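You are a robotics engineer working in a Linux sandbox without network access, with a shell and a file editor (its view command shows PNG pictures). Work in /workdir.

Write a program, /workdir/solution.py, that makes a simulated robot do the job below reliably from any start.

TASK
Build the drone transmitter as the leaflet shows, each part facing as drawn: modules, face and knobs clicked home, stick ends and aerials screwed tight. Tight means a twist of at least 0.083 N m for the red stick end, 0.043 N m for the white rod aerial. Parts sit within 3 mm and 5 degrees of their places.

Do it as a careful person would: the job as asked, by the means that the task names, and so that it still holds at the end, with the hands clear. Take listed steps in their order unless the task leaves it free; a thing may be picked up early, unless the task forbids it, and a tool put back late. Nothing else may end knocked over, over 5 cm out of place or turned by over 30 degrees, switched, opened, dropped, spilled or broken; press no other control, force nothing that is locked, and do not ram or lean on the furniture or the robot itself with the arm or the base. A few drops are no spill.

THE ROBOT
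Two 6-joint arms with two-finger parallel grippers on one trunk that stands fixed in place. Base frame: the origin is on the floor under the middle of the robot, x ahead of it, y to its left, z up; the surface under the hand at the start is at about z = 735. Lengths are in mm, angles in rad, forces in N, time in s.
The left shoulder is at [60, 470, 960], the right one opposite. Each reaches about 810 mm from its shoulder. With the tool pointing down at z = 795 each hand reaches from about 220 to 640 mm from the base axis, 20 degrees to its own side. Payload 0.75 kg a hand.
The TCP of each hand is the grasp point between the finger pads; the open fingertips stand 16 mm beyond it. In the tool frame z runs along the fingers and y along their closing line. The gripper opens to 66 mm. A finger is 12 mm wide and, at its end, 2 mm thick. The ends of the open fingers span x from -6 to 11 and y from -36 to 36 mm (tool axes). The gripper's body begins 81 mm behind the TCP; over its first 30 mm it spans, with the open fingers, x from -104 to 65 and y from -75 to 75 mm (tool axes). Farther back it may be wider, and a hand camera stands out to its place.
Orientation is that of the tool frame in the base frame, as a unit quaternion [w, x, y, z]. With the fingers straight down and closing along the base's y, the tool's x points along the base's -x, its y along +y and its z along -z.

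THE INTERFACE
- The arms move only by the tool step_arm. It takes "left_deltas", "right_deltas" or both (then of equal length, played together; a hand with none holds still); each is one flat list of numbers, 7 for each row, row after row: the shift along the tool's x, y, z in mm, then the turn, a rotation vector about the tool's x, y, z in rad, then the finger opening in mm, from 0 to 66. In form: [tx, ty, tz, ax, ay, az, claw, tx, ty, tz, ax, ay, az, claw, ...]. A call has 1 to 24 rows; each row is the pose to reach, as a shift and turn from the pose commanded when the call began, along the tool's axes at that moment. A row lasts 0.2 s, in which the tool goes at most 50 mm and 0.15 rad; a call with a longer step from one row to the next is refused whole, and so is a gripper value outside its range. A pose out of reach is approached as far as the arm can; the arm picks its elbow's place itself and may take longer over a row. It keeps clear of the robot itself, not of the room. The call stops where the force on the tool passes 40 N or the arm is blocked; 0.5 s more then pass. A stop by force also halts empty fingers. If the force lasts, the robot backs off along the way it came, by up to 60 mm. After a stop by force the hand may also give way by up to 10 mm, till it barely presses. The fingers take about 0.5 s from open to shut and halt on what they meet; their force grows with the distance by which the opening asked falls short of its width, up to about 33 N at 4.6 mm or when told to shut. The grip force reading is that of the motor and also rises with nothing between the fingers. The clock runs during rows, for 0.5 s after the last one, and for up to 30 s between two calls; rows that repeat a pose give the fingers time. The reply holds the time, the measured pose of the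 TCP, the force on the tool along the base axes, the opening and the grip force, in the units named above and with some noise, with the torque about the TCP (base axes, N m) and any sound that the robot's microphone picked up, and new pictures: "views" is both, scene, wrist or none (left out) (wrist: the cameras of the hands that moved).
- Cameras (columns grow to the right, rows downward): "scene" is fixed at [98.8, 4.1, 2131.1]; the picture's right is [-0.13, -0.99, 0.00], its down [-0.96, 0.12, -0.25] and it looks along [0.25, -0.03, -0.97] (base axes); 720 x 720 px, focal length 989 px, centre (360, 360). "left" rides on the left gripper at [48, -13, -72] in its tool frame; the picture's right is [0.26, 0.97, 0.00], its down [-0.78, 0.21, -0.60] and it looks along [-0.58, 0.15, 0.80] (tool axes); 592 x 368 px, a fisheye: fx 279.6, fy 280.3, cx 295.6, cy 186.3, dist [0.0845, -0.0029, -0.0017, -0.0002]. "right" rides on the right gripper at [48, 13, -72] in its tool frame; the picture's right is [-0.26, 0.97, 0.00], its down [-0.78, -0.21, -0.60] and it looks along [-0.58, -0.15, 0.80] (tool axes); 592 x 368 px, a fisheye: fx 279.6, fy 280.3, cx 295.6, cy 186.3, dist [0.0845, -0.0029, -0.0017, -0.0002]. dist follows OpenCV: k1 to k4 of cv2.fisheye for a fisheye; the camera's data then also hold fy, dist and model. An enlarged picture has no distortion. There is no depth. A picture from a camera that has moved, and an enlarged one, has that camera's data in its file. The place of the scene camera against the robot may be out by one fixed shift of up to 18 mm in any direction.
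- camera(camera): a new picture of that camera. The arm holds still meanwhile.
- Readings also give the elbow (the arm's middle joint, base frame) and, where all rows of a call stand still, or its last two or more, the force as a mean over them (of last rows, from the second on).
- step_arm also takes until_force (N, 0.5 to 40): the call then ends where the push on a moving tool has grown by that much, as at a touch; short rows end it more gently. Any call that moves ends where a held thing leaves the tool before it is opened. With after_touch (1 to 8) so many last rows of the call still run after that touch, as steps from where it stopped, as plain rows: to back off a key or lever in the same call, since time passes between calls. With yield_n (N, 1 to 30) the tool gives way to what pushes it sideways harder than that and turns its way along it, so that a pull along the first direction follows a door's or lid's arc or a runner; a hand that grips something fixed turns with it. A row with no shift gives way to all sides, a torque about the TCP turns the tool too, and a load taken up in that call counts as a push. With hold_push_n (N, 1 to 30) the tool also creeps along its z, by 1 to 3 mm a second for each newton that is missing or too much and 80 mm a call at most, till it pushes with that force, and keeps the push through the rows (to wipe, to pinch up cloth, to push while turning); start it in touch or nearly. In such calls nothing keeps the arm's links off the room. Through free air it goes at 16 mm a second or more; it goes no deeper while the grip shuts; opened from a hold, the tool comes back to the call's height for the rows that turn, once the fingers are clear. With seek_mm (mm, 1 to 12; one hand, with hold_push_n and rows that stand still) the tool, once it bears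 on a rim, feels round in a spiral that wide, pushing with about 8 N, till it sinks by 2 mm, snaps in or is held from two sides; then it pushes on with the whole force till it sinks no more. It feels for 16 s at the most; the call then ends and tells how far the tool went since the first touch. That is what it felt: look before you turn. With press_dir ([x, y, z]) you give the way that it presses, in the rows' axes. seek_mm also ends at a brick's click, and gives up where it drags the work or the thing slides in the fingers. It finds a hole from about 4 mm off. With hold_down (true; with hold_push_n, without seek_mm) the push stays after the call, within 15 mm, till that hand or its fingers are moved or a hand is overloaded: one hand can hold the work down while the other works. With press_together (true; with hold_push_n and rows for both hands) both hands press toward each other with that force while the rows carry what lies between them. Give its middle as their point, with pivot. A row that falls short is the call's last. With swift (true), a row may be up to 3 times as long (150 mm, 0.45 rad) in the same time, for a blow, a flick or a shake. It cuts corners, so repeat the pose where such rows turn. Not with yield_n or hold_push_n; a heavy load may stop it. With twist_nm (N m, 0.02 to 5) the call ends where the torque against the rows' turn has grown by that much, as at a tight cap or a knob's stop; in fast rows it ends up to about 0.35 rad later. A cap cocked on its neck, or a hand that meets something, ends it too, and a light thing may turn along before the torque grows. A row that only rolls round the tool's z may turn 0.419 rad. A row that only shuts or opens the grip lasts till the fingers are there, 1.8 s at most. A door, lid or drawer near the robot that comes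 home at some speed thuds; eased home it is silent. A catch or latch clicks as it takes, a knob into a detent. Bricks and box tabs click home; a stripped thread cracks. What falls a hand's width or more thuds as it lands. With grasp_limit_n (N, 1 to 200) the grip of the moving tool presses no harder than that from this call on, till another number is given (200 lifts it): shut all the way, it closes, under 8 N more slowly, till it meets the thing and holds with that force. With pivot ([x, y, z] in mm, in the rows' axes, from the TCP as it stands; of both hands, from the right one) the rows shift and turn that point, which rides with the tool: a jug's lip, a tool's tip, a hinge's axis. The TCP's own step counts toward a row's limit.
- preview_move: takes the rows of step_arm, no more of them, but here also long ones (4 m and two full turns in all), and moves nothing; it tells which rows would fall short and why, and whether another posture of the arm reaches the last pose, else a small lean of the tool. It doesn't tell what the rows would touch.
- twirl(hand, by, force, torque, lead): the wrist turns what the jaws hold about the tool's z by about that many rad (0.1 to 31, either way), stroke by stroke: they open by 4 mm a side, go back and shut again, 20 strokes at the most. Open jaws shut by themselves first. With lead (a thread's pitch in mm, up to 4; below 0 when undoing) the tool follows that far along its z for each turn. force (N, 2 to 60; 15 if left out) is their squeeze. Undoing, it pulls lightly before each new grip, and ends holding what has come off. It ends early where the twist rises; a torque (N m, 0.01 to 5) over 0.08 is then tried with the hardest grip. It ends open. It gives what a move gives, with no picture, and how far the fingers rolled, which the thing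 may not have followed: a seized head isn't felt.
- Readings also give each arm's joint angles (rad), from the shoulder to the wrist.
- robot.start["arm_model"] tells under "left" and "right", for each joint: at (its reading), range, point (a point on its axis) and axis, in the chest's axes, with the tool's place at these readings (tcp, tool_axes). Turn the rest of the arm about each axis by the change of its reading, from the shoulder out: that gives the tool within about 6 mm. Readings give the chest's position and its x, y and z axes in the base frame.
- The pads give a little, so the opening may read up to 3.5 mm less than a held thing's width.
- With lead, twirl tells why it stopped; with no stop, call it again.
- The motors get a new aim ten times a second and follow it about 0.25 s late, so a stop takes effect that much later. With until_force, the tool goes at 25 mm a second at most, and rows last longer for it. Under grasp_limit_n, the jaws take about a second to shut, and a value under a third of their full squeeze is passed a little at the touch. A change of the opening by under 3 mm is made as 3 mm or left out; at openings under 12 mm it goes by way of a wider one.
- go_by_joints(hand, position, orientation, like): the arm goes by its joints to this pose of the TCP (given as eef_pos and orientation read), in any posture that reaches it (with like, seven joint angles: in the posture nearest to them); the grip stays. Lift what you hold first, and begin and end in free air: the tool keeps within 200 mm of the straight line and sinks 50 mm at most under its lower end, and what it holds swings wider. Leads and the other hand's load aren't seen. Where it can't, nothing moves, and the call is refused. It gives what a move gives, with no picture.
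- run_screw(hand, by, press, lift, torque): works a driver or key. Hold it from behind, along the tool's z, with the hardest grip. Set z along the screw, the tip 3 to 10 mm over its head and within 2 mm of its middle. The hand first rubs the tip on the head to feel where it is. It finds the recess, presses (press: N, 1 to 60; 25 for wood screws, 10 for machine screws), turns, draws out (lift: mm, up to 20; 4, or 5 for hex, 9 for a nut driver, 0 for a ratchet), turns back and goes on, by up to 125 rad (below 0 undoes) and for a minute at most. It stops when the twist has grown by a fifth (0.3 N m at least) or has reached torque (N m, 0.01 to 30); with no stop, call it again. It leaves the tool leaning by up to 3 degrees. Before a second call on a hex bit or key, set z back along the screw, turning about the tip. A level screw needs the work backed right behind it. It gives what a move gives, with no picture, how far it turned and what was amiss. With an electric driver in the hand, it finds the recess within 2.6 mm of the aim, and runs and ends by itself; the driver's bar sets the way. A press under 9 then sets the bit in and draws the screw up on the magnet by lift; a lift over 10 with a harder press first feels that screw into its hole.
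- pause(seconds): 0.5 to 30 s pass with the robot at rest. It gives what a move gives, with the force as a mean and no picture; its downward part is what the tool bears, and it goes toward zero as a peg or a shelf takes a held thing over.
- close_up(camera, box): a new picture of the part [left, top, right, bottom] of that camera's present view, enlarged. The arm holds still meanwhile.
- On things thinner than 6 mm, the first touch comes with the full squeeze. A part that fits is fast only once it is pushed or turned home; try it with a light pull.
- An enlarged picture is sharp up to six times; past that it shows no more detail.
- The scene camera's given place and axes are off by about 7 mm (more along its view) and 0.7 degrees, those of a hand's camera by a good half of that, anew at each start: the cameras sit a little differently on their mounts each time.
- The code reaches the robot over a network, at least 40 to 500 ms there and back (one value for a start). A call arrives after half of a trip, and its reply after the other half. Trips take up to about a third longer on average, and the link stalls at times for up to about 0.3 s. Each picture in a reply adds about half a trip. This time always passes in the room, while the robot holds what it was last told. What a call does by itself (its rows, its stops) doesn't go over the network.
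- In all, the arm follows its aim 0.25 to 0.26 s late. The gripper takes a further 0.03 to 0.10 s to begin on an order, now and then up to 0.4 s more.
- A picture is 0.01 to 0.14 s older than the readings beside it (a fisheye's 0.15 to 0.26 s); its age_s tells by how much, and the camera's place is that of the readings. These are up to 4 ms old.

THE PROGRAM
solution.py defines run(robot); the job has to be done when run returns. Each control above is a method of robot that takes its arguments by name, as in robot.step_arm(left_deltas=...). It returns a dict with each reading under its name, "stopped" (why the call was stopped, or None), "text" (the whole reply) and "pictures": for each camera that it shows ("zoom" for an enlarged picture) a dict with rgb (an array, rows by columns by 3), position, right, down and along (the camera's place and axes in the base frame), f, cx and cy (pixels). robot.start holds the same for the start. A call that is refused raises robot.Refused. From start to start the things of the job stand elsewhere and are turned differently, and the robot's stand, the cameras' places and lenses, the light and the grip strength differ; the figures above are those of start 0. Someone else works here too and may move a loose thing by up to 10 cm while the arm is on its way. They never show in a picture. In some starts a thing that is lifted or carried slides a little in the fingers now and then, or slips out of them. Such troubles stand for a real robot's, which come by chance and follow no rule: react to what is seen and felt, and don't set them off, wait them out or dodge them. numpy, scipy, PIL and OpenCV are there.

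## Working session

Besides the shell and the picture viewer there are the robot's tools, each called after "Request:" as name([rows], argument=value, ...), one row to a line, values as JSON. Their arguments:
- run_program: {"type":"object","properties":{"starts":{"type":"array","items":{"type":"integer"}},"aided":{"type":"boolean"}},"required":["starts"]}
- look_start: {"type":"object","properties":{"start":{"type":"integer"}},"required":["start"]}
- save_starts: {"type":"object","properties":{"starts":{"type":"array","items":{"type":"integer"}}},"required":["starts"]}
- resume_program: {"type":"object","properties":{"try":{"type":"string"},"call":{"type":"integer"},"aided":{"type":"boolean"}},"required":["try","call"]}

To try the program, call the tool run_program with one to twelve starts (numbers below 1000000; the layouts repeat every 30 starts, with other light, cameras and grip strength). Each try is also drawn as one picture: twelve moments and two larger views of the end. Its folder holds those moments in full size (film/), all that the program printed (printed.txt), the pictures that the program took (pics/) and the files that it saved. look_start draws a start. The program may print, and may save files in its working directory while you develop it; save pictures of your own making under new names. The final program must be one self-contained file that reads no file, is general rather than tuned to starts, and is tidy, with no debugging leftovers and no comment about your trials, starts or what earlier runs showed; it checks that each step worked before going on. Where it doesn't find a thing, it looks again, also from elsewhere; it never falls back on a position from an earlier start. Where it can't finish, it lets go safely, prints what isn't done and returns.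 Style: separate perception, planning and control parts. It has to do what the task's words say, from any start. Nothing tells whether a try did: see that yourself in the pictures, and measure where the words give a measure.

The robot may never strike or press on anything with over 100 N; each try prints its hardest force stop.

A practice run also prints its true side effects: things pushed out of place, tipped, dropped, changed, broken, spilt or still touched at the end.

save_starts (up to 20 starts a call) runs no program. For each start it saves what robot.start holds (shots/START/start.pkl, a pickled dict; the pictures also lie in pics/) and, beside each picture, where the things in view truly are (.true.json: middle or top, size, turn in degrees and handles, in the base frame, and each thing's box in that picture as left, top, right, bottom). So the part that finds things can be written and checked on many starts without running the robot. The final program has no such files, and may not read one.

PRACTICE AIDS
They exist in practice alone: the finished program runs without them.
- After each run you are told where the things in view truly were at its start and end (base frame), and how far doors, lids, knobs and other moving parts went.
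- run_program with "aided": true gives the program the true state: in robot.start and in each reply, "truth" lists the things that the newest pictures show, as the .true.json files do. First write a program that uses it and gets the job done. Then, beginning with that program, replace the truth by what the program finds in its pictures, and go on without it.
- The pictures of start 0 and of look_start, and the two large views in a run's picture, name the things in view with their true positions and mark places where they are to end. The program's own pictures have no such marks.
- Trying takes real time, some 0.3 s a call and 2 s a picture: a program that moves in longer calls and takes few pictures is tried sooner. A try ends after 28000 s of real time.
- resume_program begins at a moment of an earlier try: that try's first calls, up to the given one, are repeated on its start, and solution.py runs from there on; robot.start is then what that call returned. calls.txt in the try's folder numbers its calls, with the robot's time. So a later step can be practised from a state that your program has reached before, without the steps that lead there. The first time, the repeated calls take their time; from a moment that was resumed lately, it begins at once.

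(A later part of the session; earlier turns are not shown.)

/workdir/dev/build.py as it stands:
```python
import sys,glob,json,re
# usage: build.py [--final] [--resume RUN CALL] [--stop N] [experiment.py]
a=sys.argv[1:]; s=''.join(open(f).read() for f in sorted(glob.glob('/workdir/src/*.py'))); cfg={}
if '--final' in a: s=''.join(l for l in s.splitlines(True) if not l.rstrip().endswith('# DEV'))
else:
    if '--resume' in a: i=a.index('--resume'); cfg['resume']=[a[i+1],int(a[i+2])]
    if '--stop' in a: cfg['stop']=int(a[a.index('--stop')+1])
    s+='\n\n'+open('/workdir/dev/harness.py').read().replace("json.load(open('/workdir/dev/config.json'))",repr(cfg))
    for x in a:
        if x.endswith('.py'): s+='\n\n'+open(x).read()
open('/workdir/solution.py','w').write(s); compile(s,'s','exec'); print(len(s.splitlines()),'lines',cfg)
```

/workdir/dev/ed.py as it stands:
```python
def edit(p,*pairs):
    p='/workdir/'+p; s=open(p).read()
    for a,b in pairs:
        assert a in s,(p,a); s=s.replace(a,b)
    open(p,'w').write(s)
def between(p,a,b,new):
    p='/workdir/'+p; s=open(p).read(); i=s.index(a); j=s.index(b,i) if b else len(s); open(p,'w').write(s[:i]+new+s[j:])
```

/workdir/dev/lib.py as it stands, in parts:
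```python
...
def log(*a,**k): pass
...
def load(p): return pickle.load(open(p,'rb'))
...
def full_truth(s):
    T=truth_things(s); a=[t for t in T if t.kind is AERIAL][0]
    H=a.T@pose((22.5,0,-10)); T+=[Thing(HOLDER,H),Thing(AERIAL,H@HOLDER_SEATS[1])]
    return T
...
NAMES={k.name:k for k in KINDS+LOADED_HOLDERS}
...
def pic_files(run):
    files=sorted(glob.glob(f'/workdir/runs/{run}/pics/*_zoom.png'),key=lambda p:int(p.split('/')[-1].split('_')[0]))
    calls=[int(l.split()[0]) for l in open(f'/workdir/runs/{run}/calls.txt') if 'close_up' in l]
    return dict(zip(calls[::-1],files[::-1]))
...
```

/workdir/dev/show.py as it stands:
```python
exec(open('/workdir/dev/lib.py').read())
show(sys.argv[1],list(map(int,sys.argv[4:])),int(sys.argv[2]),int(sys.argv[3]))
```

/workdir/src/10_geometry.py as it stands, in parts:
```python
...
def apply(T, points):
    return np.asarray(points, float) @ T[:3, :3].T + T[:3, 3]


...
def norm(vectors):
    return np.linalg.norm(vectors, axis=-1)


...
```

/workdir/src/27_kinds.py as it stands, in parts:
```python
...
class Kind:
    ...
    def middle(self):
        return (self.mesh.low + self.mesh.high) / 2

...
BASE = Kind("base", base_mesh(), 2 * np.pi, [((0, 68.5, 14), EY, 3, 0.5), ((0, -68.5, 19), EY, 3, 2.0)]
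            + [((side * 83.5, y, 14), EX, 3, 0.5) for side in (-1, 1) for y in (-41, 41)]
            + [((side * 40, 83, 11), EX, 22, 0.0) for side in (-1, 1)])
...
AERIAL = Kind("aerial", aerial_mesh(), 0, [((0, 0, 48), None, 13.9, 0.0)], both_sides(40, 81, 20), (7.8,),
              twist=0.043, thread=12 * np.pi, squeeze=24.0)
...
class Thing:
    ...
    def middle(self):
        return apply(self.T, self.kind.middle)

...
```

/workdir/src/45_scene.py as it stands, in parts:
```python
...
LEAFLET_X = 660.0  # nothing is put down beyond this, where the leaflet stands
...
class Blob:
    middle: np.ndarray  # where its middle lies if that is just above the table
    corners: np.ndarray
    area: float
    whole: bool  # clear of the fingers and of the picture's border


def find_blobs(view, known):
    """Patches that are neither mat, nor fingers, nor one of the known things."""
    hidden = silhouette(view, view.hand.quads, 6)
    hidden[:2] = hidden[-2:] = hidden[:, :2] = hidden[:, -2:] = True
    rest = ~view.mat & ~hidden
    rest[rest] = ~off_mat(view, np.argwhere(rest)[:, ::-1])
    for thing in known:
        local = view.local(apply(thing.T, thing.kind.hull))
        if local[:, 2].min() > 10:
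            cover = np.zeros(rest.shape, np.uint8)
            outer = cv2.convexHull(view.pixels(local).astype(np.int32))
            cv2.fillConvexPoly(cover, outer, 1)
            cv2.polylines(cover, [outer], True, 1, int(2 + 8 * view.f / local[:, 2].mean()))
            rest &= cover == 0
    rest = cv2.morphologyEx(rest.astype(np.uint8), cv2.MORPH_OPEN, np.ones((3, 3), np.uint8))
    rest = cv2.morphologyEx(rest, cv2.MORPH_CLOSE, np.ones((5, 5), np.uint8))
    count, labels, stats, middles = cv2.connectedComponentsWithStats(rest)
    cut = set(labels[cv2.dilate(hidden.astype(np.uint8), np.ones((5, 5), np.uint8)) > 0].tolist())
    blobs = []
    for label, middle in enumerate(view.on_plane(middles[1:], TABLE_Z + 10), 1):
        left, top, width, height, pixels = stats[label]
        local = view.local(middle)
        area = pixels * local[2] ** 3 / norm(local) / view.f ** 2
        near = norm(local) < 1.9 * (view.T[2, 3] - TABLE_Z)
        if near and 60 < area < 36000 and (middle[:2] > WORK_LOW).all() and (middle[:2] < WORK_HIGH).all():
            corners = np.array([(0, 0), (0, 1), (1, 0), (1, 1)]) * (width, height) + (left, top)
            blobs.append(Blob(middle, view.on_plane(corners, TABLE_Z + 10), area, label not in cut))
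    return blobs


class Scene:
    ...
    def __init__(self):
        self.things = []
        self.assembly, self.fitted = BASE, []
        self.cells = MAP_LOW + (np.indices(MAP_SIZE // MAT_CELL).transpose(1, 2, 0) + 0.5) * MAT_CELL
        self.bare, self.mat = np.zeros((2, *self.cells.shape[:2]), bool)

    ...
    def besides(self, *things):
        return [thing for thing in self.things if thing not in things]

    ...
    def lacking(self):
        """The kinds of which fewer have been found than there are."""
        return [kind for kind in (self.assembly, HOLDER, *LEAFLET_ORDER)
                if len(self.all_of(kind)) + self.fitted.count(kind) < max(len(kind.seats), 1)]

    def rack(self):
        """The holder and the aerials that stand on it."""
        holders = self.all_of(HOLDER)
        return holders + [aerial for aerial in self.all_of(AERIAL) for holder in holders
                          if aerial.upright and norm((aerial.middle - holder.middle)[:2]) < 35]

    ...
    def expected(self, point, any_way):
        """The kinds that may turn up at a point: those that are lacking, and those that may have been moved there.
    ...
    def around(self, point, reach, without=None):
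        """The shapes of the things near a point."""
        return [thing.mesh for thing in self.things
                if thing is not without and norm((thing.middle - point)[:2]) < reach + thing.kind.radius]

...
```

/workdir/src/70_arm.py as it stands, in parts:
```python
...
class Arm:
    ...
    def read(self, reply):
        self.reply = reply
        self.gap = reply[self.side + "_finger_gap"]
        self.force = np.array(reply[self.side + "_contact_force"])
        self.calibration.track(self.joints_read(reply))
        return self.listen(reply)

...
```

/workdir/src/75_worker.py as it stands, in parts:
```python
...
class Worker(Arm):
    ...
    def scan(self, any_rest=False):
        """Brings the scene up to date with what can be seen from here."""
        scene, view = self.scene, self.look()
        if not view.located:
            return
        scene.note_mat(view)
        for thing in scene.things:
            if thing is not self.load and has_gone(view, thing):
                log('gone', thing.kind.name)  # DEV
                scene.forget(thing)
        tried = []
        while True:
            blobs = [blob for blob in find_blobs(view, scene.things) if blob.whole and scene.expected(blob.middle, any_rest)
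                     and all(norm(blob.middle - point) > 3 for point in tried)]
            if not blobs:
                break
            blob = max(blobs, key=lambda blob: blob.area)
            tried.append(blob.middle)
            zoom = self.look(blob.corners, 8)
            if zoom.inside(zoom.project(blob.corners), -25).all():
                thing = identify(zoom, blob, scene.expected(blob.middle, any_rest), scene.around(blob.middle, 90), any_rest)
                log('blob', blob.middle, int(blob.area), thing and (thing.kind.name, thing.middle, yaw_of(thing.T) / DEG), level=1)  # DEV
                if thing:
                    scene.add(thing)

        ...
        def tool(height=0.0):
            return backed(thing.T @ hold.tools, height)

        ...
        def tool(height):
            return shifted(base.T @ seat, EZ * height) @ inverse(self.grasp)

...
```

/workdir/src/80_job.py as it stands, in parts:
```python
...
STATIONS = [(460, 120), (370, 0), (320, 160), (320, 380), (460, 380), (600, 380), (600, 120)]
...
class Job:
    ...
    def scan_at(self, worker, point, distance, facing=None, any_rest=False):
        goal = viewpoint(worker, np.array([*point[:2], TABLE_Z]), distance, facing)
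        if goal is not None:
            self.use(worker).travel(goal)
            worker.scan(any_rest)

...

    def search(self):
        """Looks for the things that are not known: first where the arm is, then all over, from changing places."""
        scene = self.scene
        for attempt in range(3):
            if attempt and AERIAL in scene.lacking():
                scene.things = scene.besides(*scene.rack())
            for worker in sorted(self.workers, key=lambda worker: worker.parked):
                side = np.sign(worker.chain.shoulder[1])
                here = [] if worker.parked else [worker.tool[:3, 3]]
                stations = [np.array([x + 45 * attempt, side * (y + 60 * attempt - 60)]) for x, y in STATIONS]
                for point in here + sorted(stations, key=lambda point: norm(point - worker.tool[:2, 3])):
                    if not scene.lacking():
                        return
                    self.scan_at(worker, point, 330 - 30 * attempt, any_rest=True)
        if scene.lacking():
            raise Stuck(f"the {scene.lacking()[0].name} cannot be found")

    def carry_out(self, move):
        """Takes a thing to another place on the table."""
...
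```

Request:
run_program(starts=[7,9,11,12,13,14,15,16,17,18,19,3])

```text
start 7: the program ran to its end; ended at 2508 s after 1765 calls; force stops 0; side effects: none; picture: runs/036_start7/film.png
truly, at the start (base frame, mm): grey transmitter base middle [481.0, -85.0, 749.0], turned -92.0 degrees; green transmitter board middle [588.0, 353.0, 743.0], turned 62.0 degrees; teal transmitter battery middle [332.0, 18.0, 747.0], turned 143.0 degrees; control stick unit middle [448.0, 146.0, 762.0], turned -126.0 degrees; orange toggle switch unit middle [581.0, 258.0, 761.0], turned 10.0 degrees; silver vibration motor middle [335.0, -161.0, 748.0], turned -31.0 degrees; control stick unit middle [548.0, 54.0, 762.0], turned -57.0 degrees; orange toggle switch unit middle [281.0, 115.0, 761.0], turned 120.0 degrees; silver vibration motor middle [505.0, 223.0, 748.0], turned 142.0 degrees; blue display module middle [329.0, 274.0, 744.0], turned -65.0 degrees; silver radio module middle [532.0, 122.0, 744.0], turned 42.0 degrees; cream transmitter face middle [522.0, -315.0, 751.0], turned -82.0 degrees; red stick end middle [370.0, 159.0, 741.0], turned 120.0 degrees; yellow-topped knob middle [291.0, -391.0, 742.0], turned 154.0 degrees; white rod aerial middle [374.0, -239.0, 793.0], turned -97.0 degrees; red stick end middle [407.0, -350.0, 741.0], turned 79.0 degrees
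truly, at the end (base frame, mm): grey transmitter base middle [523.0, -354.0, 749.0], turned -75.0 degrees; green transmitter board middle [526.0, -353.0, 749.0], turned -75.0 degrees; teal transmitter battery middle [468.0, -368.0, 753.0], turned -76.0 degrees; control stick unit middle [534.0, -404.0, 768.0], turned 104.0 degrees; orange toggle switch unit middle [577.0, -397.0, 767.0], turned -76.0 degrees; control stick unit middle [507.0, -304.0, 768.0], turned -76.0 degrees; orange toggle switch unit middle [549.0, -289.0, 767.0], turned 105.0 degrees; silver vibration motor middle [485.0, -421.0, 754.0], turned 93.0 degrees; blue display module middle [509.0, -357.0, 760.0], turned -75.0 degrees; silver radio module middle [545.0, -348.0, 759.0], turned 105.0 degrees; cream transmitter face middle [513.0, -356.0, 772.0], turned -75.0 degrees; red stick end middle [534.0, -404.0, 795.0], turned 156.0 degrees; yellow-topped knob middle [557.0, -317.0, 782.0], turned -146.0 degrees; white rod aerial middle [602.0, -375.0, 803.0], turned -106.0 degrees; red stick end middle [507.0, -304.0, 795.0], turned 169.0 degrees; yellow-topped knob middle [570.0, -369.0, 782.0], turned 173.0 degrees
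built

start 9: the program ran to its end; ended at 2367 s after 1701 calls; force stops 0; side effects: none; picture: runs/036_start9/film.png
truly, at the start (base frame, mm): grey transmitter base middle [493.0, -79.0, 749.0], turned 23.0 degrees; green transmitter board middle [541.0, 237.0, 743.0], turned 46.0 degrees; teal transmitter battery middle [336.0, -65.0, 747.0], turned 137.0 degrees; control stick unit middle [312.0, 229.0, 762.0], turned -171.0 degrees; orange toggle switch unit middle [574.0, 119.0, 761.0], turned -27.0 degrees; silver vibration motor middle [411.0, 312.0, 748.0], turned 111.0 degrees; control stick unit middle [425.0, 138.0, 762.0], turned -38.0 degrees; orange toggle switch unit middle [493.0, 307.0, 761.0], turned 113.0 degrees; silver vibration motor middle [528.0, 109.0, 748.0], turned 75.0 degrees; blue display module middle [311.0, 119.0, 744.0], turned -139.0 degrees; silver radio module middle [620.0, 124.0, 744.0], turned -46.0 degrees; cream transmitter face middle [444.0, -474.0, 751.0], turned -180.0 degrees; red stick end middle [426.0, -250.0, 741.0], turned 177.0 degrees; yellow-topped knob middle [348.0, 62.0, 742.0], turned -38.0 degrees; white rod aerial middle [364.0, -304.0, 793.0], turned -107.0 degrees; red stick end middle [271.0, -67.0, 741.0], turned 56.0 degrees
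truly, at the end (base frame, mm): grey transmitter base middle [429.0, -181.0, 749.0], turned 36.0 degrees; green transmitter board middle [427.0, -178.0, 749.0], turned 36.0 degrees; teal transmitter battery middle [463.0, -227.0, 753.0], turned 37.0 degrees; control stick unit middle [472.0, -152.0, 768.0], turned -144.0 degrees; orange toggle switch unit middle [360.0, -181.0, 767.0], turned 36.0 degrees; silver vibration motor middle [506.0, -191.0, 754.0], turned 130.0 degrees; control stick unit middle [388.0, -214.0, 768.0], turned 36.0 degrees; orange toggle switch unit middle [450.0, -115.0, 767.0], turned 36.0 degrees; silver vibration motor middle [415.0, -257.0, 754.0], turned 69.0 degrees; blue display module middle [438.0, -193.0, 760.0], turned 36.0 degrees; silver radio module middle [416.0, -163.0, 759.0], turned 37.0 degrees; cream transmitter face middle [435.0, -189.0, 772.0], turned 36.0 degrees; red stick end middle [388.0, -214.0, 795.0], turned 49.0 degrees; yellow-topped knob middle [426.0, -131.0, 782.0], turned -70.0 degrees; white rod aerial middle [419.0, -100.0, 803.0], turned -69.0 degrees; red stick end middle [472.0, -152.0, 795.0], turned 179.0 degrees
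built

start 11: the program ran to its end; ended at 2506 s after 1768 calls; force stops 0; side effects: none; picture: runs/036_start11/film.png
truly, at the start (base frame, mm): grey transmitter base middle [581.0, -23.0, 749.0], turned 3.0 degrees; green transmitter board middle [654.0, 274.0, 743.0], turned 169.0 degrees; teal transmitter battery middle [441.0, 149.0, 747.0], turned 99.0 degrees; control stick unit middle [568.0, 109.0, 762.0], turned -9.0 degrees; orange toggle switch unit middle [305.0, 220.0, 761.0], turned 128.0 degrees; silver vibration motor middle [497.0, 316.0, 748.0], turned 104.0 degrees; control stick unit middle [362.0, 243.0, 762.0], turned 11.0 degrees; orange toggle switch unit middle [536.0, 190.0, 761.0], turned -133.0 degrees; silver vibration motor middle [452.0, 87.0, 748.0], turned -69.0 degrees; blue display module middle [485.0, 370.0, 744.0], turned 58.0 degrees; silver radio module middle [542.0, 349.0, 744.0], turned -75.0 degrees; cream transmitter face middle [377.0, -95.0, 751.0], turned 85.0 degrees; red stick end middle [385.0, 296.0, 741.0], turned 146.0 degrees; yellow-topped knob middle [341.0, -297.0, 742.0], turned 114.0 degrees; white rod aerial middle [465.0, -266.0, 793.0], turned -124.0 degrees; red stick end middle [352.0, -235.0, 741.0], turned 97.0 degrees
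truly, at the end (base frame, mm): grey transmitter base middle [377.0, -151.0, 749.0], turned 18.0 degrees; green transmitter board middle [376.0, -147.0, 749.0], turned 18.0 degrees; teal transmitter battery middle [395.0, -205.0, 753.0], turned 18.0 degrees; control stick unit middle [328.0, -169.0, 768.0], turned 18.0 degrees; orange toggle switch unit middle [311.0, -129.0, 767.0], turned 18.0 degrees; silver vibration motor middle [447.0, -184.0, 754.0], turned -27.0 degrees; control stick unit middle [427.0, -137.0, 768.0], turned 18.0 degrees; orange toggle switch unit middle [418.0, -95.0, 767.0], turned -162.0 degrees; silver vibration motor middle [340.0, -219.0, 754.0], turned -45.0 degrees; blue display module middle [382.0, -164.0, 760.0], turned 18.0 degrees; silver radio module middle [370.0, -129.0, 759.0], turned -162.0 degrees; cream transmitter face middle [380.0, -161.0, 772.0], turned 18.0 degrees; red stick end middle [427.0, -137.0, 795.0], turned 57.0 degrees; yellow-topped knob middle [338.0, -119.0, 782.0], turned -4.0 degrees; white rod aerial middle [393.0, -71.0, 803.0], turned -101.0 degrees; red stick end middle [328.0, -169.0, 795.0], turned 146.0 degrees
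built

start 12: the program ran to its end; ended at 2544 s after 1756 calls; force stops 0; side effects: none; picture: runs/036_start12/film.png
truly, at the start (base frame, mm): grey transmitter base middle [443.0, -107.0, 749.0], turned 16.0 degrees; green transmitter board middle [510.0, 141.0, 743.0], turned 84.0 degrees; teal transmitter battery middle [607.0, -58.0, 747.0], turned 134.0 degrees; control stick unit middle [358.0, 376.0, 762.0], turned -68.0 degrees; orange toggle switch unit middle [431.0, 324.0, 761.0], turned -161.0 degrees; silver vibration motor middle [312.0, -97.0, 748.0], turned -94.0 degrees; control stick unit middle [624.0, 233.0, 762.0], turned -54.0 degrees; orange toggle switch unit middle [312.0, 123.0, 761.0], turned 60.0 degrees; silver vibration motor middle [496.0, 84.0, 748.0], turned 111.0 degrees; blue display module middle [692.0, 221.0, 744.0], turned 118.0 degrees; silver radio module middle [371.0, 181.0, 744.0], turned -26.0 degrees; cream transmitter face middle [539.0, -364.0, 751.0], turned -14.0 degrees; red stick end middle [580.0, -206.0, 741.0], turned 147.0 degrees; yellow-topped knob middle [623.0, -201.0, 742.0], turned 11.0 degrees; white rod aerial middle [365.0, -308.0, 793.0], turned -65.0 degrees; red stick end middle [424.0, 85.0, 741.0], turned 66.0 degrees
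truly, at the end (base frame, mm): grey transmitter base middle [386.0, -164.0, 749.0], turned 15.0 degrees; green transmitter board middle [385.0, -161.0, 749.0], turned 15.0 degrees; control stick unit middle [337.0, -180.0, 768.0], turned 15.0 degrees; orange toggle switch unit middle [430.0, -111.0, 767.0], turned -165.0 degrees; silver vibration motor middle [346.0, -230.0, 754.0], turned -170.0 degrees; control stick unit middle [437.0, -153.0, 768.0], turned 15.0 degrees; orange toggle switch unit middle [322.0, -139.0, 767.0], turned 15.0 degrees; blue display module middle [390.0, -179.0, 760.0], turned 15.0 degrees; silver radio module middle [381.0, -143.0, 759.0], turned 15.0 degrees; cream transmitter face middle [389.0, -174.0, 772.0], turned 14.0 degrees; red stick end middle [337.0, -180.0, 795.0], turned 171.0 degrees; yellow-topped knob middle [402.0, -117.0, 782.0], turned 177.0 degrees; white rod aerial middle [329.0, -106.0, 803.0], turned -91.0 degrees; red stick end middle [437.0, -153.0, 795.0], turned 106.0 degrees; yellow-topped knob middle [350.0, -131.0, 782.0], turned -115.0 degrees; white rod aerial middle [407.0, -86.0, 803.0], turned -30.0 degrees
built

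start 13: the program ran to its end; ended at 2429 s after 1649 calls; force stops 0; side effects: none; picture: runs/036_start13/film.png
truly, at the start (base frame, mm): grey transmitter base middle [467.0, -116.0, 749.0], turned -94.0 degrees; green transmitter board middle [283.0, -139.0, 743.0], turned 67.0 degrees; teal transmitter battery middle [476.0, 206.0, 747.0], turned 36.0 degrees; control stick unit middle [415.0, 78.0, 762.0], turned -13.0 degrees; orange toggle switch unit middle [343.0, -13.0, 761.0], turned -5.0 degrees; silver vibration motor middle [548.0, 62.0, 748.0], turned -177.0 degrees; control stick unit middle [296.0, 93.0, 762.0], turned -172.0 degrees; orange toggle switch unit middle [303.0, -19.0, 761.0], turned 149.0 degrees; silver vibration motor middle [315.0, 193.0, 748.0], turned 152.0 degrees; blue display module middle [628.0, -55.0, 744.0], turned -162.0 degrees; silver radio module middle [477.0, 94.0, 744.0], turned 16.0 degrees; cream transmitter face middle [534.0, -374.0, 751.0], turned -179.0 degrees; red stick end middle [246.0, -69.0, 741.0], turned 105.0 degrees; yellow-topped knob middle [467.0, -254.0, 742.0], turned -31.0 degrees; white rod aerial middle [391.0, -453.0, 793.0], turned -95.0 degrees; red stick end middle [339.0, -231.0, 741.0], turned -106.0 degrees
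truly, at the end (base frame, mm): grey transmitter base middle [407.0, -203.0, 749.0], turned -114.0 degrees; green transmitter board middle [410.0, -204.0, 749.0], turned -114.0 degrees; teal transmitter battery middle [355.0, -180.0, 753.0], turned -114.0 degrees; control stick unit middle [383.0, -250.0, 768.0], turned -114.0 degrees; orange toggle switch unit middle [421.0, -270.0, 767.0], turned 66.0 degrees; silver vibration motor middle [335.0, -232.0, 754.0], turned 114.0 degrees; control stick unit middle [426.0, -154.0, 768.0], turned -114.0 degrees; orange toggle switch unit middle [467.0, -168.0, 767.0], turned 66.0 degrees; silver vibration motor middle [381.0, -130.0, 754.0], turned -173.0 degrees; blue display module middle [394.0, -197.0, 760.0], turned -114.0 degrees; silver radio module middle [428.0, -212.0, 759.0], turned -114.0 degrees; cream transmitter face middle [397.0, -199.0, 772.0], turned -114.0 degrees; red stick end middle [383.0, -250.0, 795.0], turned 143.0 degrees; yellow-topped knob middle [434.0, -244.0, 782.0], turned 21.0 degrees; white rod aerial middle [455.0, -268.0, 803.0], turned -54.0 degrees; red stick end middle [426.0, -154.0, 795.0], turned 57.0 degrees
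built

start 14: the program ran to its end; ended at 2019 s after 1513 calls; force stops 0; side effects: none; picture: runs/036_start14/film.png
truly, at the start (base frame, mm): grey transmitter base middle [479.0, -85.0, 749.0], turned -108.0 degrees; green transmitter board middle [378.0, 205.0, 743.0], turned -86.0 degrees; teal transmitter battery middle [690.0, 206.0, 747.0], turned -34.0 degrees; control stick unit middle [389.0, 308.0, 762.0], turned -20.0 degrees; orange toggle switch unit middle [371.0, 90.0, 761.0], turned -179.0 degrees; silver vibration motor middle [322.0, 116.0, 748.0], turned -82.0 degrees; control stick unit middle [637.0, -111.0, 762.0], turned -113.0 degrees; orange toggle switch unit middle [672.0, 147.0, 761.0], turned -54.0 degrees; silver vibration motor middle [374.0, -370.0, 748.0], turned -119.0 degrees; blue display module middle [529.0, 206.0, 744.0], turned -90.0 degrees; silver radio module middle [451.0, 232.0, 744.0], turned -64.0 degrees; cream transmitter face middle [590.0, -450.0, 751.0], turned 136.0 degrees; red stick end middle [342.0, -37.0, 741.0], turned 81.0 degrees; yellow-topped knob middle [391.0, -308.0, 742.0], turned 157.0 degrees; white rod aerial middle [361.0, -496.0, 793.0], turned -107.0 degrees; red stick end middle [343.0, -155.0, 741.0], turned 104.0 degrees
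truly, at the end (base frame, mm): grey transmitter base middle [394.0, -186.0, 749.0], turned -109.0 degrees; green transmitter board middle [398.0, -187.0, 749.0], turned -109.0 degrees; teal transmitter battery middle [340.0, -167.0, 753.0], turned -110.0 degrees; control stick unit middle [374.0, -235.0, 768.0], turned 70.0 degrees; orange toggle switch unit middle [451.0, -147.0, 767.0], turned 71.0 degrees; silver vibration motor middle [325.0, -221.0, 754.0], turned -7.0 degrees; control stick unit middle [409.0, -136.0, 768.0], turned 70.0 degrees; orange toggle switch unit middle [414.0, -252.0, 767.0], turned 70.0 degrees; silver vibration motor middle [362.0, -116.0, 754.0], turned -50.0 degrees; blue display module middle [381.0, -181.0, 760.0], turned -109.0 degrees; silver radio module middle [415.0, -193.0, 759.0], turned -109.0 degrees; cream transmitter face middle [384.0, -183.0, 772.0], turned -109.0 degrees; red stick end middle [374.0, -235.0, 795.0], turned -65.0 degrees; yellow-topped knob middle [442.0, -174.0, 782.0], turned 154.0 degrees; white rod aerial middle [447.0, -247.0, 803.0], turned -49.0 degrees; red stick end middle [409.0, -136.0, 795.0], turned -176.0 degrees
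built

start 15: the program ran to its end; ended at 304 s after 221 calls; force stops 0; side effects: none; picture: runs/036_start15/film.png
truly, at the start (base frame, mm): grey transmitter base middle [463.0, 49.0, 749.0], turned -86.0 degrees; green transmitter board middle [293.0, -17.0, 743.0], turned -39.0 degrees; teal transmitter battery middle [314.0, 166.0, 747.0], turned -169.0 degrees; control stick unit middle [443.0, 225.0, 762.0], turned -31.0 degrees; orange toggle switch unit middle [545.0, 362.0, 761.0], turned 15.0 degrees; silver vibration motor middle [306.0, 428.0, 748.0], turned -64.0 degrees; control stick unit middle [526.0, 209.0, 762.0], turned 14.0 degrees; orange toggle switch unit middle [298.0, 95.0, 761.0], turned 151.0 degrees; silver vibration motor middle [301.0, 388.0, 748.0], turned 171.0 degrees; blue display module middle [338.0, 312.0, 744.0], turned -44.0 degrees; silver radio module middle [585.0, 267.0, 744.0], turned 161.0 degrees; cream transmitter face middle [481.0, -163.0, 751.0], turned 7.0 degrees; red stick end middle [284.0, -147.0, 741.0], turned -107.0 degrees; yellow-topped knob middle [267.0, -270.0, 742.0], turned -164.0 degrees; white rod aerial middle [406.0, -282.0, 793.0], turned -86.0 degrees; red stick end middle [618.0, -48.0, 741.0], turned -11.0 degrees
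truly, at the end (base frame, mm): grey transmitter base middle [463.0, 49.0, 749.0], turned -86.0 degrees; green transmitter board middle [293.0, -17.0, 743.0], turned -39.0 degrees; teal transmitter battery middle [314.0, 166.0, 747.0], turned -169.0 degrees; control stick unit middle [443.0, 225.0, 762.0], turned -31.0 degrees; orange toggle switch unit middle [545.0, 362.0, 761.0], turned 15.0 degrees; silver vibration motor middle [306.0, 428.0, 748.0], turned -64.0 degrees; control stick unit middle [526.0, 209.0, 762.0], turned 14.0 degrees; orange toggle switch unit middle [298.0, 95.0, 761.0], turned 151.0 degrees; silver vibration motor middle [301.0, 388.0, 748.0], turned 171.0 degrees; blue display module middle [338.0, 312.0, 744.0], turned -44.0 degrees; silver radio module middle [585.0, 267.0, 744.0], turned 161.0 degrees; cream transmitter face middle [481.0, -163.0, 751.0], turned 7.0 degrees; red stick end middle [284.0, -147.0, 741.0], turned -107.0 degrees; yellow-topped knob middle [267.0, -270.0, 742.0], turned -164.0 degrees; white rod aerial middle [406.0, -282.0, 793.0], turned -86.0 degrees; red stick end middle [618.0, -48.0, 741.0], turned -11.0 degrees
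stuck the face cannot be found

start 16: the program ran to its end; ended at 2365 s after 1799 calls; force stops 0; side effects: none; picture: runs/036_start16/film.png
truly, at the start (base frame, mm): grey transmitter base middle [360.0, -46.0, 749.0], turned 13.0 degrees; green transmitter board middle [274.0, 328.0, 743.0], turned -174.0 degrees; teal transmitter battery middle [521.0, -63.0, 747.0], turned 59.0 degrees; control stick unit middle [491.0, 240.0, 762.0], turned 171.0 degrees; orange toggle switch unit middle [416.0, 223.0, 761.0], turned -89.0 degrees; silver vibration motor middle [411.0, 264.0, 748.0], turned 175.0 degrees; control stick unit middle [514.0, 37.0, 762.0], turned 43.0 degrees; orange toggle switch unit middle [480.0, 461.0, 761.0], turned 110.0 degrees; silver vibration motor middle [353.0, 412.0, 748.0], turned -124.0 degrees; blue display module middle [607.0, 316.0, 744.0], turned -22.0 degrees; silver radio module middle [354.0, 234.0, 744.0], turned 37.0 degrees; cream transmitter face middle [563.0, -213.0, 751.0], turned -89.0 degrees; red stick end middle [406.0, -235.0, 741.0], turned -113.0 degrees; yellow-topped knob middle [533.0, -412.0, 742.0], turned 3.0 degrees; white rod aerial middle [284.0, -299.0, 793.0], turned -104.0 degrees; red stick end middle [361.0, 150.0, 741.0], turned 105.0 degrees
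truly, at the end (base frame, mm): grey transmitter base middle [319.0, -124.0, 749.0], turned 2.0 degrees; green transmitter board middle [319.0, -121.0, 749.0], turned 2.0 degrees; teal transmitter battery middle [321.0, -182.0, 753.0], turned 1.0 degrees; control stick unit middle [371.0, -125.0, 768.0], turned 1.0 degrees; orange toggle switch unit middle [262.0, -86.0, 767.0], turned -178.0 degrees; silver vibration motor middle [265.0, -179.0, 754.0], turned 106.0 degrees; control stick unit middle [267.0, -128.0, 768.0], turned 2.0 degrees; orange toggle switch unit middle [374.0, -82.0, 767.0], turned 2.0 degrees; silver vibration motor middle [377.0, -176.0, 754.0], turned -138.0 degrees; blue display module middle [320.0, -139.0, 760.0], turned 2.0 degrees; silver radio module middle [319.0, -102.0, 759.0], turned 2.0 degrees; cream transmitter face middle [319.0, -135.0, 772.0], turned 2.0 degrees; red stick end middle [267.0, -128.0, 795.0], turned -50.0 degrees; yellow-topped knob middle [345.0, -82.0, 782.0], turned 64.0 degrees; white rod aerial middle [357.0, -53.0, 803.0], turned -44.0 degrees; red stick end middle [371.0, -125.0, 795.0], turned -51.0 degrees
built

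start 17: the program ran to its end; ended at 2347 s after 1782 calls; force stops 0; side effects: none; picture: runs/036_start17/film.png
truly, at the start (base frame, mm): grey transmitter base middle [554.0, -71.0, 749.0], turned 67.0 degrees; green transmitter board middle [655.0, 368.0, 743.0], turned 158.0 degrees; teal transmitter battery middle [667.0, 141.0, 747.0], turned 135.0 degrees; control stick unit middle [521.0, 170.0, 762.0], turned 130.0 degrees; orange toggle switch unit middle [466.0, 377.0, 761.0], turned 44.0 degrees; silver vibration motor middle [382.0, 111.0, 748.0], turned -48.0 degrees; control stick unit middle [345.0, 170.0, 762.0], turned -146.0 degrees; orange toggle switch unit middle [422.0, 159.0, 761.0], turned -26.0 degrees; silver vibration motor middle [552.0, 105.0, 748.0], turned -165.0 degrees; blue display module middle [305.0, 313.0, 744.0], turned 53.0 degrees; silver radio module middle [402.0, 55.0, 744.0], turned 169.0 degrees; cream transmitter face middle [562.0, -373.0, 751.0], turned -102.0 degrees; red stick end middle [293.0, -285.0, 741.0], turned 46.0 degrees; yellow-topped knob middle [344.0, -323.0, 742.0], turned 54.0 degrees; white rod aerial middle [419.0, -310.0, 793.0], turned -97.0 degrees; red stick end middle [292.0, -36.0, 741.0], turned 18.0 degrees
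truly, at the end (base frame, mm): grey transmitter base middle [387.0, -150.0, 749.0], turned 36.0 degrees; green transmitter board middle [385.0, -147.0, 749.0], turned 36.0 degrees; teal transmitter battery middle [421.0, -196.0, 753.0], turned 36.0 degrees; control stick unit middle [430.0, -121.0, 768.0], turned 36.0 degrees; orange toggle switch unit middle [407.0, -84.0, 767.0], turned 37.0 degrees; silver vibration motor middle [373.0, -226.0, 754.0], turned -143.0 degrees; control stick unit middle [346.0, -183.0, 768.0], turned 37.0 degrees; orange toggle switch unit middle [318.0, -151.0, 767.0], turned 36.0 degrees; silver vibration motor middle [464.0, -160.0, 754.0], turned -147.0 degrees; blue display module middle [395.0, -161.0, 760.0], turned 37.0 degrees; silver radio module middle [373.0, -132.0, 759.0], turned -144.0 degrees; cream transmitter face middle [393.0, -159.0, 772.0], turned 36.0 degrees; red stick end middle [346.0, -183.0, 795.0], turned 23.0 degrees; yellow-topped knob middle [341.0, -132.0, 782.0], turned 95.0 degrees; white rod aerial middle [377.0, -70.0, 803.0], turned -64.0 degrees; red stick end middle [430.0, -121.0, 795.0], turned -76.0 degrees
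built

start 18: the program ran to its end; ended at 2119 s after 1610 calls; force stops 0; side effects: none; picture: runs/036_start18/film.png
truly, at the start (base frame, mm): grey transmitter base middle [587.0, -17.0, 749.0], turned 77.0 degrees; green transmitter board middle [601.0, 271.0, 743.0], turned 64.0 degrees; teal transmitter battery middle [352.0, 295.0, 747.0], turned 73.0 degrees; control stick unit middle [361.0, 96.0, 762.0], turned -13.0 degrees; orange toggle switch unit middle [447.0, 105.0, 761.0], turned 154.0 degrees; silver vibration motor middle [425.0, -61.0, 748.0], turned 160.0 degrees; control stick unit middle [428.0, 405.0, 762.0], turned 3.0 degrees; orange toggle switch unit middle [304.0, 113.0, 761.0], turned 7.0 degrees; silver vibration motor middle [288.0, -99.0, 748.0], turned -155.0 degrees; blue display module middle [512.0, 207.0, 744.0], turned -34.0 degrees; silver radio module middle [580.0, 143.0, 744.0], turned -74.0 degrees; cream transmitter face middle [579.0, -279.0, 751.0], turned -4.0 degrees; red stick end middle [325.0, -346.0, 741.0], turned 103.0 degrees; yellow-topped knob middle [453.0, -131.0, 742.0], turned 14.0 degrees; white rod aerial middle [423.0, -292.0, 793.0], turned -80.0 degrees; red stick end middle [347.0, 170.0, 741.0], turned 99.0 degrees
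truly, at the end (base frame, mm): grey transmitter base middle [384.0, -159.0, 749.0], turned 34.0 degrees; green transmitter board middle [382.0, -156.0, 749.0], turned 35.0 degrees; teal transmitter battery middle [417.0, -206.0, 753.0], turned 35.0 degrees; control stick unit middle [343.0, -190.0, 768.0], turned 35.0 degrees; orange toggle switch unit middle [408.0, -94.0, 767.0], turned 34.0 degrees; silver vibration motor middle [369.0, -235.0, 754.0], turned -164.0 degrees; control stick unit middle [428.0, -132.0, 768.0], turned 34.0 degrees; orange toggle switch unit middle [315.0, -157.0, 767.0], turned 34.0 degrees; silver vibration motor middle [460.0, -171.0, 754.0], turned -118.0 degrees; blue display module middle [393.0, -171.0, 760.0], turned 35.0 degrees; silver radio module middle [372.0, -141.0, 759.0], turned 35.0 degrees; cream transmitter face middle [390.0, -167.0, 772.0], turned 34.0 degrees; red stick end middle [343.0, -190.0, 795.0], turned 114.0 degrees; yellow-topped knob middle [383.0, -109.0, 782.0], turned 6.0 degrees; white rod aerial middle [377.0, -78.0, 803.0], turned -56.0 degrees; red stick end middle [428.0, -132.0, 795.0], turned 32.0 degrees
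built

start 19: the program ran to its end; ended at 2743 s after 1802 calls; force stops 0; side effects: none; picture: runs/036_start19/film.png
truly, at the start (base frame, mm): grey transmitter base middle [478.0, -85.0, 749.0], turned -87.0 degrees; green transmitter board middle [403.0, 116.0, 743.0], turned -112.0 degrees; teal transmitter battery middle [392.0, 277.0, 747.0], turned 30.0 degrees; control stick unit middle [650.0, 296.0, 762.0], turned -70.0 degrees; orange toggle switch unit middle [466.0, 245.0, 761.0], turned 75.0 degrees; silver vibration motor middle [580.0, 265.0, 748.0], turned -154.0 degrees; control stick unit middle [620.0, 68.0, 762.0], turned -69.0 degrees; orange toggle switch unit middle [529.0, 218.0, 761.0], turned -103.0 degrees; silver vibration motor middle [294.0, -34.0, 748.0], turned 27.0 degrees; blue display module middle [606.0, -74.0, 744.0], turned -121.0 degrees; silver radio module middle [409.0, 334.0, 744.0], turned 22.0 degrees; cream transmitter face middle [593.0, -310.0, 751.0], turned -114.0 degrees; red stick end middle [406.0, -208.0, 741.0], turned -150.0 degrees; yellow-topped knob middle [330.0, -177.0, 742.0], turned -77.0 degrees; white rod aerial middle [438.0, -349.0, 793.0], turned -97.0 degrees; red stick end middle [614.0, -171.0, 741.0], turned -102.0 degrees
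truly, at the end (base frame, mm): grey transmitter base middle [362.0, -185.0, 749.0], turned -94.0 degrees; green transmitter board middle [366.0, -185.0, 749.0], turned -94.0 degrees; teal transmitter battery middle [305.0, -180.0, 753.0], turned -94.0 degrees; control stick unit middle [356.0, -236.0, 768.0], turned 86.0 degrees; orange toggle switch unit middle [407.0, -132.0, 767.0], turned 86.0 degrees; silver vibration motor middle [305.0, -236.0, 754.0], turned 155.0 degrees; control stick unit middle [364.0, -133.0, 768.0], turned -94.0 degrees; orange toggle switch unit middle [398.0, -243.0, 767.0], turned -94.0 degrees; silver vibration motor middle [313.0, -125.0, 754.0], turned 23.0 degrees; blue display module middle [348.0, -184.0, 760.0], turned -94.0 degrees; silver radio module middle [385.0, -186.0, 759.0], turned 86.0 degrees; cream transmitter face middle [352.0, -184.0, 772.0], turned -94.0 degrees; red stick end middle [364.0, -133.0, 795.0], turned 17.0 degrees; yellow-topped knob middle [406.0, -161.0, 782.0], turned -42.0 degrees; white rod aerial middle [430.0, -230.0, 803.0], turned -94.0 degrees; red stick end middle [356.0, -236.0, 795.0], turned -38.0 degrees
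built

start 3: the program ran to its end; ended at 2210 s after 1732 calls; force stops 0; side effects: none; picture: runs/036_start3/film.png
truly, at the start (base frame, mm): grey transmitter base middle [544.0, 152.0, 749.0], turned 70.0 degrees; green transmitter board middle [357.0, 453.0, 743.0], turned 170.0 degrees; teal transmitter battery middle [294.0, 117.0, 747.0], turned -148.0 degrees; control stick unit middle [596.0, 383.0, 762.0], turned 80.0 degrees; orange toggle switch unit middle [302.0, 302.0, 761.0], turned 163.0 degrees; silver vibration motor middle [278.0, 217.0, 748.0], turned -164.0 degrees; control stick unit middle [384.0, 253.0, 762.0], turned 101.0 degrees; orange toggle switch unit middle [322.0, 538.0, 761.0], turned -23.0 degrees; silver vibration motor middle [368.0, 65.0, 748.0], turned 59.0 degrees; blue display module middle [474.0, 542.0, 744.0], turned -73.0 degrees; silver radio module middle [407.0, 49.0, 744.0], turned 99.0 degrees; cream transmitter face middle [505.0, -94.0, 751.0], turned 79.0 degrees; red stick end middle [280.0, -222.0, 741.0], turned 169.0 degrees; yellow-topped knob middle [306.0, -36.0, 742.0], turned -169.0 degrees; white rod aerial middle [426.0, -257.0, 793.0], turned -99.0 degrees; red stick end middle [344.0, -125.0, 741.0], turned 108.0 degrees
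truly, at the end (base frame, mm): grey transmitter base middle [351.0, -137.0, 749.0], turned 35.0 degrees; green transmitter board middle [349.0, -134.0, 749.0], turned 35.0 degrees; teal transmitter battery middle [384.0, -184.0, 753.0], turned 35.0 degrees; control stick unit middle [395.0, -109.0, 768.0], turned -145.0 degrees; orange toggle switch unit middle [282.0, -136.0, 767.0], turned -144.0 degrees; silver vibration motor middle [428.0, -148.0, 754.0], turned -130.0 degrees; control stick unit middle [310.0, -169.0, 768.0], turned -144.0 degrees; orange toggle switch unit middle [373.0, -72.0, 767.0], turned 35.0 degrees; silver vibration motor middle [336.0, -213.0, 754.0], turned -40.0 degrees; blue display module middle [359.0, -149.0, 760.0], turned 35.0 degrees; silver radio module middle [338.0, -119.0, 759.0], turned 35.0 degrees; cream transmitter face middle [357.0, -146.0, 772.0], turned 35.0 degrees; red stick end middle [395.0, -109.0, 795.0], turned -171.0 degrees; yellow-topped knob middle [349.0, -88.0, 782.0], turned -179.0 degrees; white rod aerial middle [342.0, -57.0, 803.0], turned -85.0 degrees; red stick end middle [310.0, -169.0, 795.0], turned 160.0 degrees
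built
```

```bash
cd /workdir; python3 dev/sum.py 036; W=150 dev/lg 036_start15 2 | grep -i "face\|None" | head -30; ls runs/036_start15; cat runs/036_start7/printed.txt; ls runs/036_start7 | grep -v ck_
```

```text
036_start3 (17) 459:insp radio module s0.71 [0.0 -0.0 -0.8|-1.2 2.7 -0.1]; 760:insp toggle switch s0.63 [-0.6 -0.1 2.9|0.1 -0.0 -0.4]; END 1732 calls, t 2210 cpu 50
036_start7 (17) 184:battery is not where it was; END 1765 calls, t 2508 cpu 51
036_start9 (17) END 1701 calls, t 2367 cpu 46
036_start11 (17) END 1768 calls, t 2506 cpu 48
036_start12 (17) END 1756 calls, t 2543 cpu 47
036_start13 (17) END 1649 calls, t 2429 cpu 47
036_start14 (17) 1308:WIGGLE; END 1513 calls, t 2019 cpu 42
036_start15 (0) lacking ['base', 'board', 'face']; 219:STUCK the face cannot be found; END 221 calls, t 304 cpu 9
036_start16 (17) lacking ['face']; END 1799 calls, t 2365 cpu 49
036_start17 (17) 741:insp toggle switch s0.58 [-0.5 -0.3 2.9|-0.2 -0.2 0.0]; 848:stick unit slipped out; END 1782 calls, t 2347 cpu 52
036_start18 (17) END 1610 calls, t 2119 cpu 45
036_start19 (17) lacking ['base']; 1559:WIGGLE; 1569:AGAIN; 1583:WIGGLE; END 1802 calls, t 2743 cpu 50
14 blob [308.5 88.1 745.0] 164 None
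73 lacking ['base', 'board', 'face']
219 STUCK the face cannot be found
calls.txt
film
film.png
joints.pkl
keep.pkl
log.txt
pics
printed.txt
solution.py
built
calls.txt
film
film.png
joints.pkl
keep.pkl
log.txt
pics
printed.txt
solution.py
```

```bash
cd /workdir; W=130 dev/lg 036_start15 1 | head -40; python3 - <<'EOF'
exec(open('/workdir/dev/lib.py').read())
P=pic_files('036_start15'); print(sorted(P)[:60])
EOF
```

```text
7 mount True [-6.0 -4.5 3.7 | -0.2 -0.6 0.1]
11 blob [413.3 -313.6 745.0] 3776 holder with 2 aerials [412.9 -304.6 788.4] 93.83
13 blob [620.9 -48.8 745.0] 322 stick end [623.3 -47.9 740.4] -11.30
14 blob [308.5 88.1 745.0] 164 None
20 blob [316.9 168.1 745.0] 2344 battery [319.3 166.8 744.8] -168.91
21 blob [303.4 97.6 745.0] 534 toggle switch [302.6 93.7 762.1] 150.67
22 blob [593.3 270.8 745.0] 370 radio module [589.5 266.6 743.5] 161.41
23 blob [325.9 -184.1 745.0] 296 knob [326.0 -184.8 741.5] -0.00
24 blob [289.1 -145.7 745.0] 293 stick end [289.6 -147.1 740.5] -104.88
28 blob [272.3 -269.3 745.0] 303 knob [272.4 -269.8 742.2] -0.00
45 mount True [-4.5 0.6 -4.2 | -0.2 0.1 0.1]
49 blob [448.7 225.9 745.0] 2108 stick unit [447.6 224.0 763.6] 149.31
50 blob [532.1 210.3 745.0] 2069 stick unit [530.8 208.3 762.9] 13.52
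51 blob [551.9 363.7 745.0] 617 toggle switch [550.3 361.1 761.2] 15.60
59 blob [342.3 311.5 745.0] 959 display module [343.8 312.4 742.5] -43.77
60 blob [307.4 397.6 745.0] 228 motor [305.9 387.0 748.2] 0.00
61 blob [313.2 438.8 745.0] 220 motor [311.5 427.8 748.0] 0.00
73 lacking ['base', 'board', 'face']
95 blob [295.7 -19.8 745.0] 3503 board [298.7 -17.0 742.6] -39.04
113 blob [457.9 44.4 745.0] 20730 base [468.5 48.6 748.5] -85.89
219 STUCK the face cannot be found
221 END t 304 cpu 9
[7, 10, 11, 12, 13, 14, 15, 18, 19, 20, 21, 22, 23, 24, 27, 28, 31, 34, 37, 40, 45, 48, 49, 50, 51, 54, 55, 58, 59, 60, 61, 64, 67, 70, 73, 76, 79, 82, 85, 88, 91, 94, 95, 98, 103, 106, 109, 112, 113, 116, 119, 122, 125, 128, 131, 134, 138, 141, 144, 147]
```

```bash
cd /workdir; python3 dev/show.py 036_start15 4 330 10 15 18 27 31 34 37 40
```

```text
(no output)
```

View /tmp/m.png

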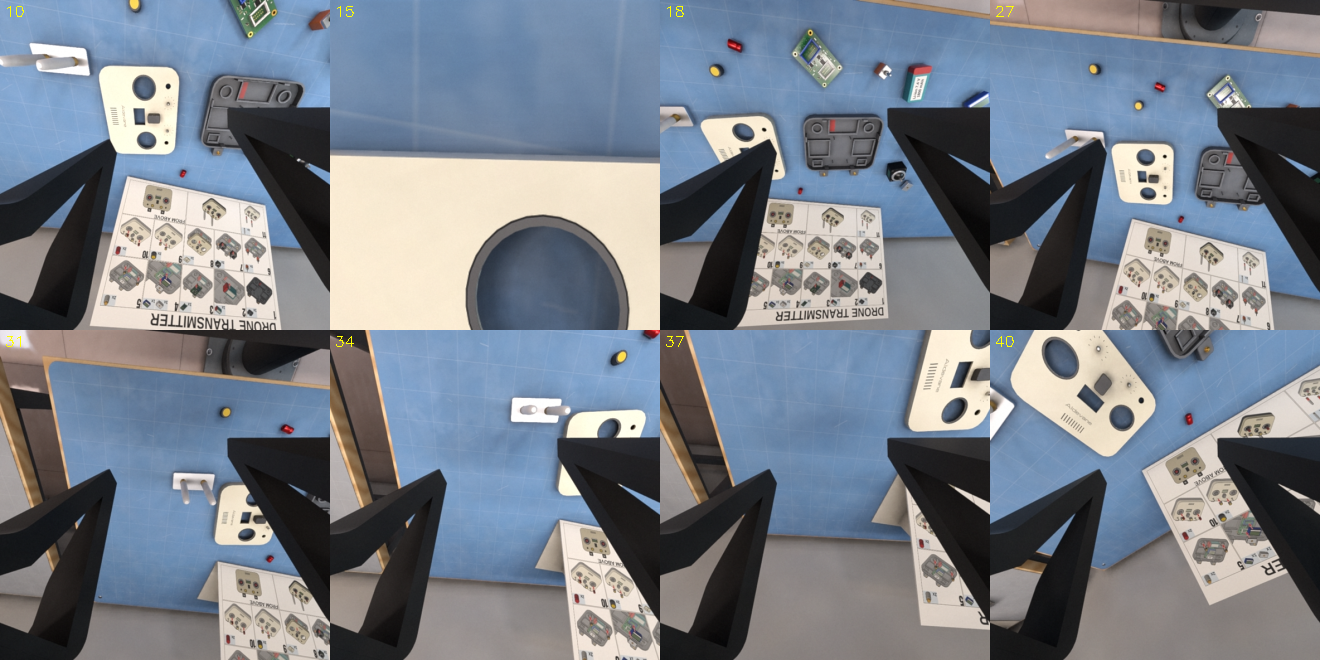

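```bash
cd /workdir; cat dev/exp_survey.py | head -30; cat > /tmp/e.py <<'EOF'
exec(open('/workdir/dev/ed.py').read())
edit('src/45_scene.py',
("    whole: bool  # clear of the fingers and of the picture's border\n","    whole: bool  # hardly any of it is cut off by the fingers or the picture's border\n"),
("""    cut = set(labels[cv2.dilate(hidden.astype(np.uint8), np.ones((5, 5), np.uint8)) > 0].tolist())
""","""    rims = labels * (cv2.erode(rest, None) == 0)
    cuts = rims[cv2.dilate(hidden.astype(np.uint8), np.ones((5, 5), np.uint8)) > 0]
    whole = np.bincount(cuts, minlength=count) < 0.12 * np.bincount(rims.ravel(), minlength=count)
"""),
("area, label not in cut))","area, whole[label]))"),
("""        self.assembly, self.fitted = BASE, []
""","""        self.assembly, self.fitted = BASE, []
        self.glimpses = []  # blobs that were seen only in part
"""),
('''    def rack(self):''','''    def leads(self):
        """Where something was glimpsed that no known thing accounts for, the largest first."""
        points = []
        for blob in sorted(self.glimpses, key=lambda blob: -blob.area):
            if blob.middle[0] < LEAFLET_X and not self.around(blob.middle, 5) and all(norm(blob.middle - p) > 60 for p in points):
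                points.append(blob.middle)
        self.glimpses = []
        return points[:4]

    def rack(self):'''),
)
edit('src/75_worker.py',
("""            blobs = [blob for blob in find_blobs(view, scene.things) if blob.whole and scene.expected(blob.middle, any_rest)
                     and all(norm(blob.middle - point) > 3 for point in tried)]
            if not blobs:
                break
            blob = max(blobs, key=lambda blob: blob.area)
""","""            blobs = [blob for blob in find_blobs(view, scene.things) if scene.expected(blob.middle, any_rest)
                     and all(norm(blob.middle - point) > 3 for point in tried)]
            blob = max(blobs, key=lambda blob: (blob.whole, blob.area), default=None)
            if blob is None or not blob.whole:
                scene.glimpses += blobs
                return
"""))
between('src/80_job.py',"    def search(self):","        if scene.lacking():\n            raise Stuck",'''    def search(self):
        """Looks for the things that are not known: where something was glimpsed, then all over, from changing places."""
        scene = self.scene
        for attempt in range(3):
            if attempt and AERIAL in scene.lacking():
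                scene.things = scene.besides(*scene.rack())
            looks = [(self.fitter if point[1] < 0 else self.helper, point, 400) for point in scene.leads()]
            for worker in sorted(self.workers, key=lambda worker: worker.parked):
                side = np.sign(worker.chain.shoulder[1])
                here = [] if worker.parked else [worker.tool[:3, 3]]
                stations = [np.array([x + 45 * attempt, side * (y + 60 * attempt - 60)]) for x, y in STATIONS]
                stations.sort(key=lambda point: norm(point - worker.tool[:2, 3]))
                looks += [(worker, point, 330 - 30 * attempt) for point in here + stations]
            for worker, point, distance in looks:
                if not scene.lacking():
                    return
                self.scan_at(worker, point, distance, any_rest=True)
''')
EOF
python3 /tmp/e.py
```

```text
def experiment(job):
    job.survey()
    try: job.search()
    except Stuck as e: log('STUCK', e)
    pickle.dump([(t.kind.name, t.T) for t in job.scene.things], open('things.pkl', 'wb'))
```

```bash
cd /workdir; python3 dev/build.py dev/exp_survey.py; cat > dev/chk_survey.py <<'EOF'
exec(open('/workdir/dev/lib.py').read())
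for run in sorted(glob.glob('/workdir/runs/%s_*'%sys.argv[1]),key=lambda p:int(p.split('start')[-1])):
    s=int(run.split('start')[-1]); L=open(run+'/log.txt').read().splitlines()
    found=load(run+'/things.pkl'); bad=[]
    for t in full_truth(s):
        d=min([(norm((apply(T,NAMES[n].middle)-t.middle)[:2]),T[2,2]) for n,T in found if n==t.kind.name],default=(999,1))
        if d[0]>14: bad.append((t.kind.name,round(d[0])))
    print(s,len(found),[l[2:] for l in L if 'lacking' in l or 'END' in l or 'STUCK' in l],'nones',sum(l.endswith('None') for l in L),bad)
EOF
```

```text
2635 lines {}
```

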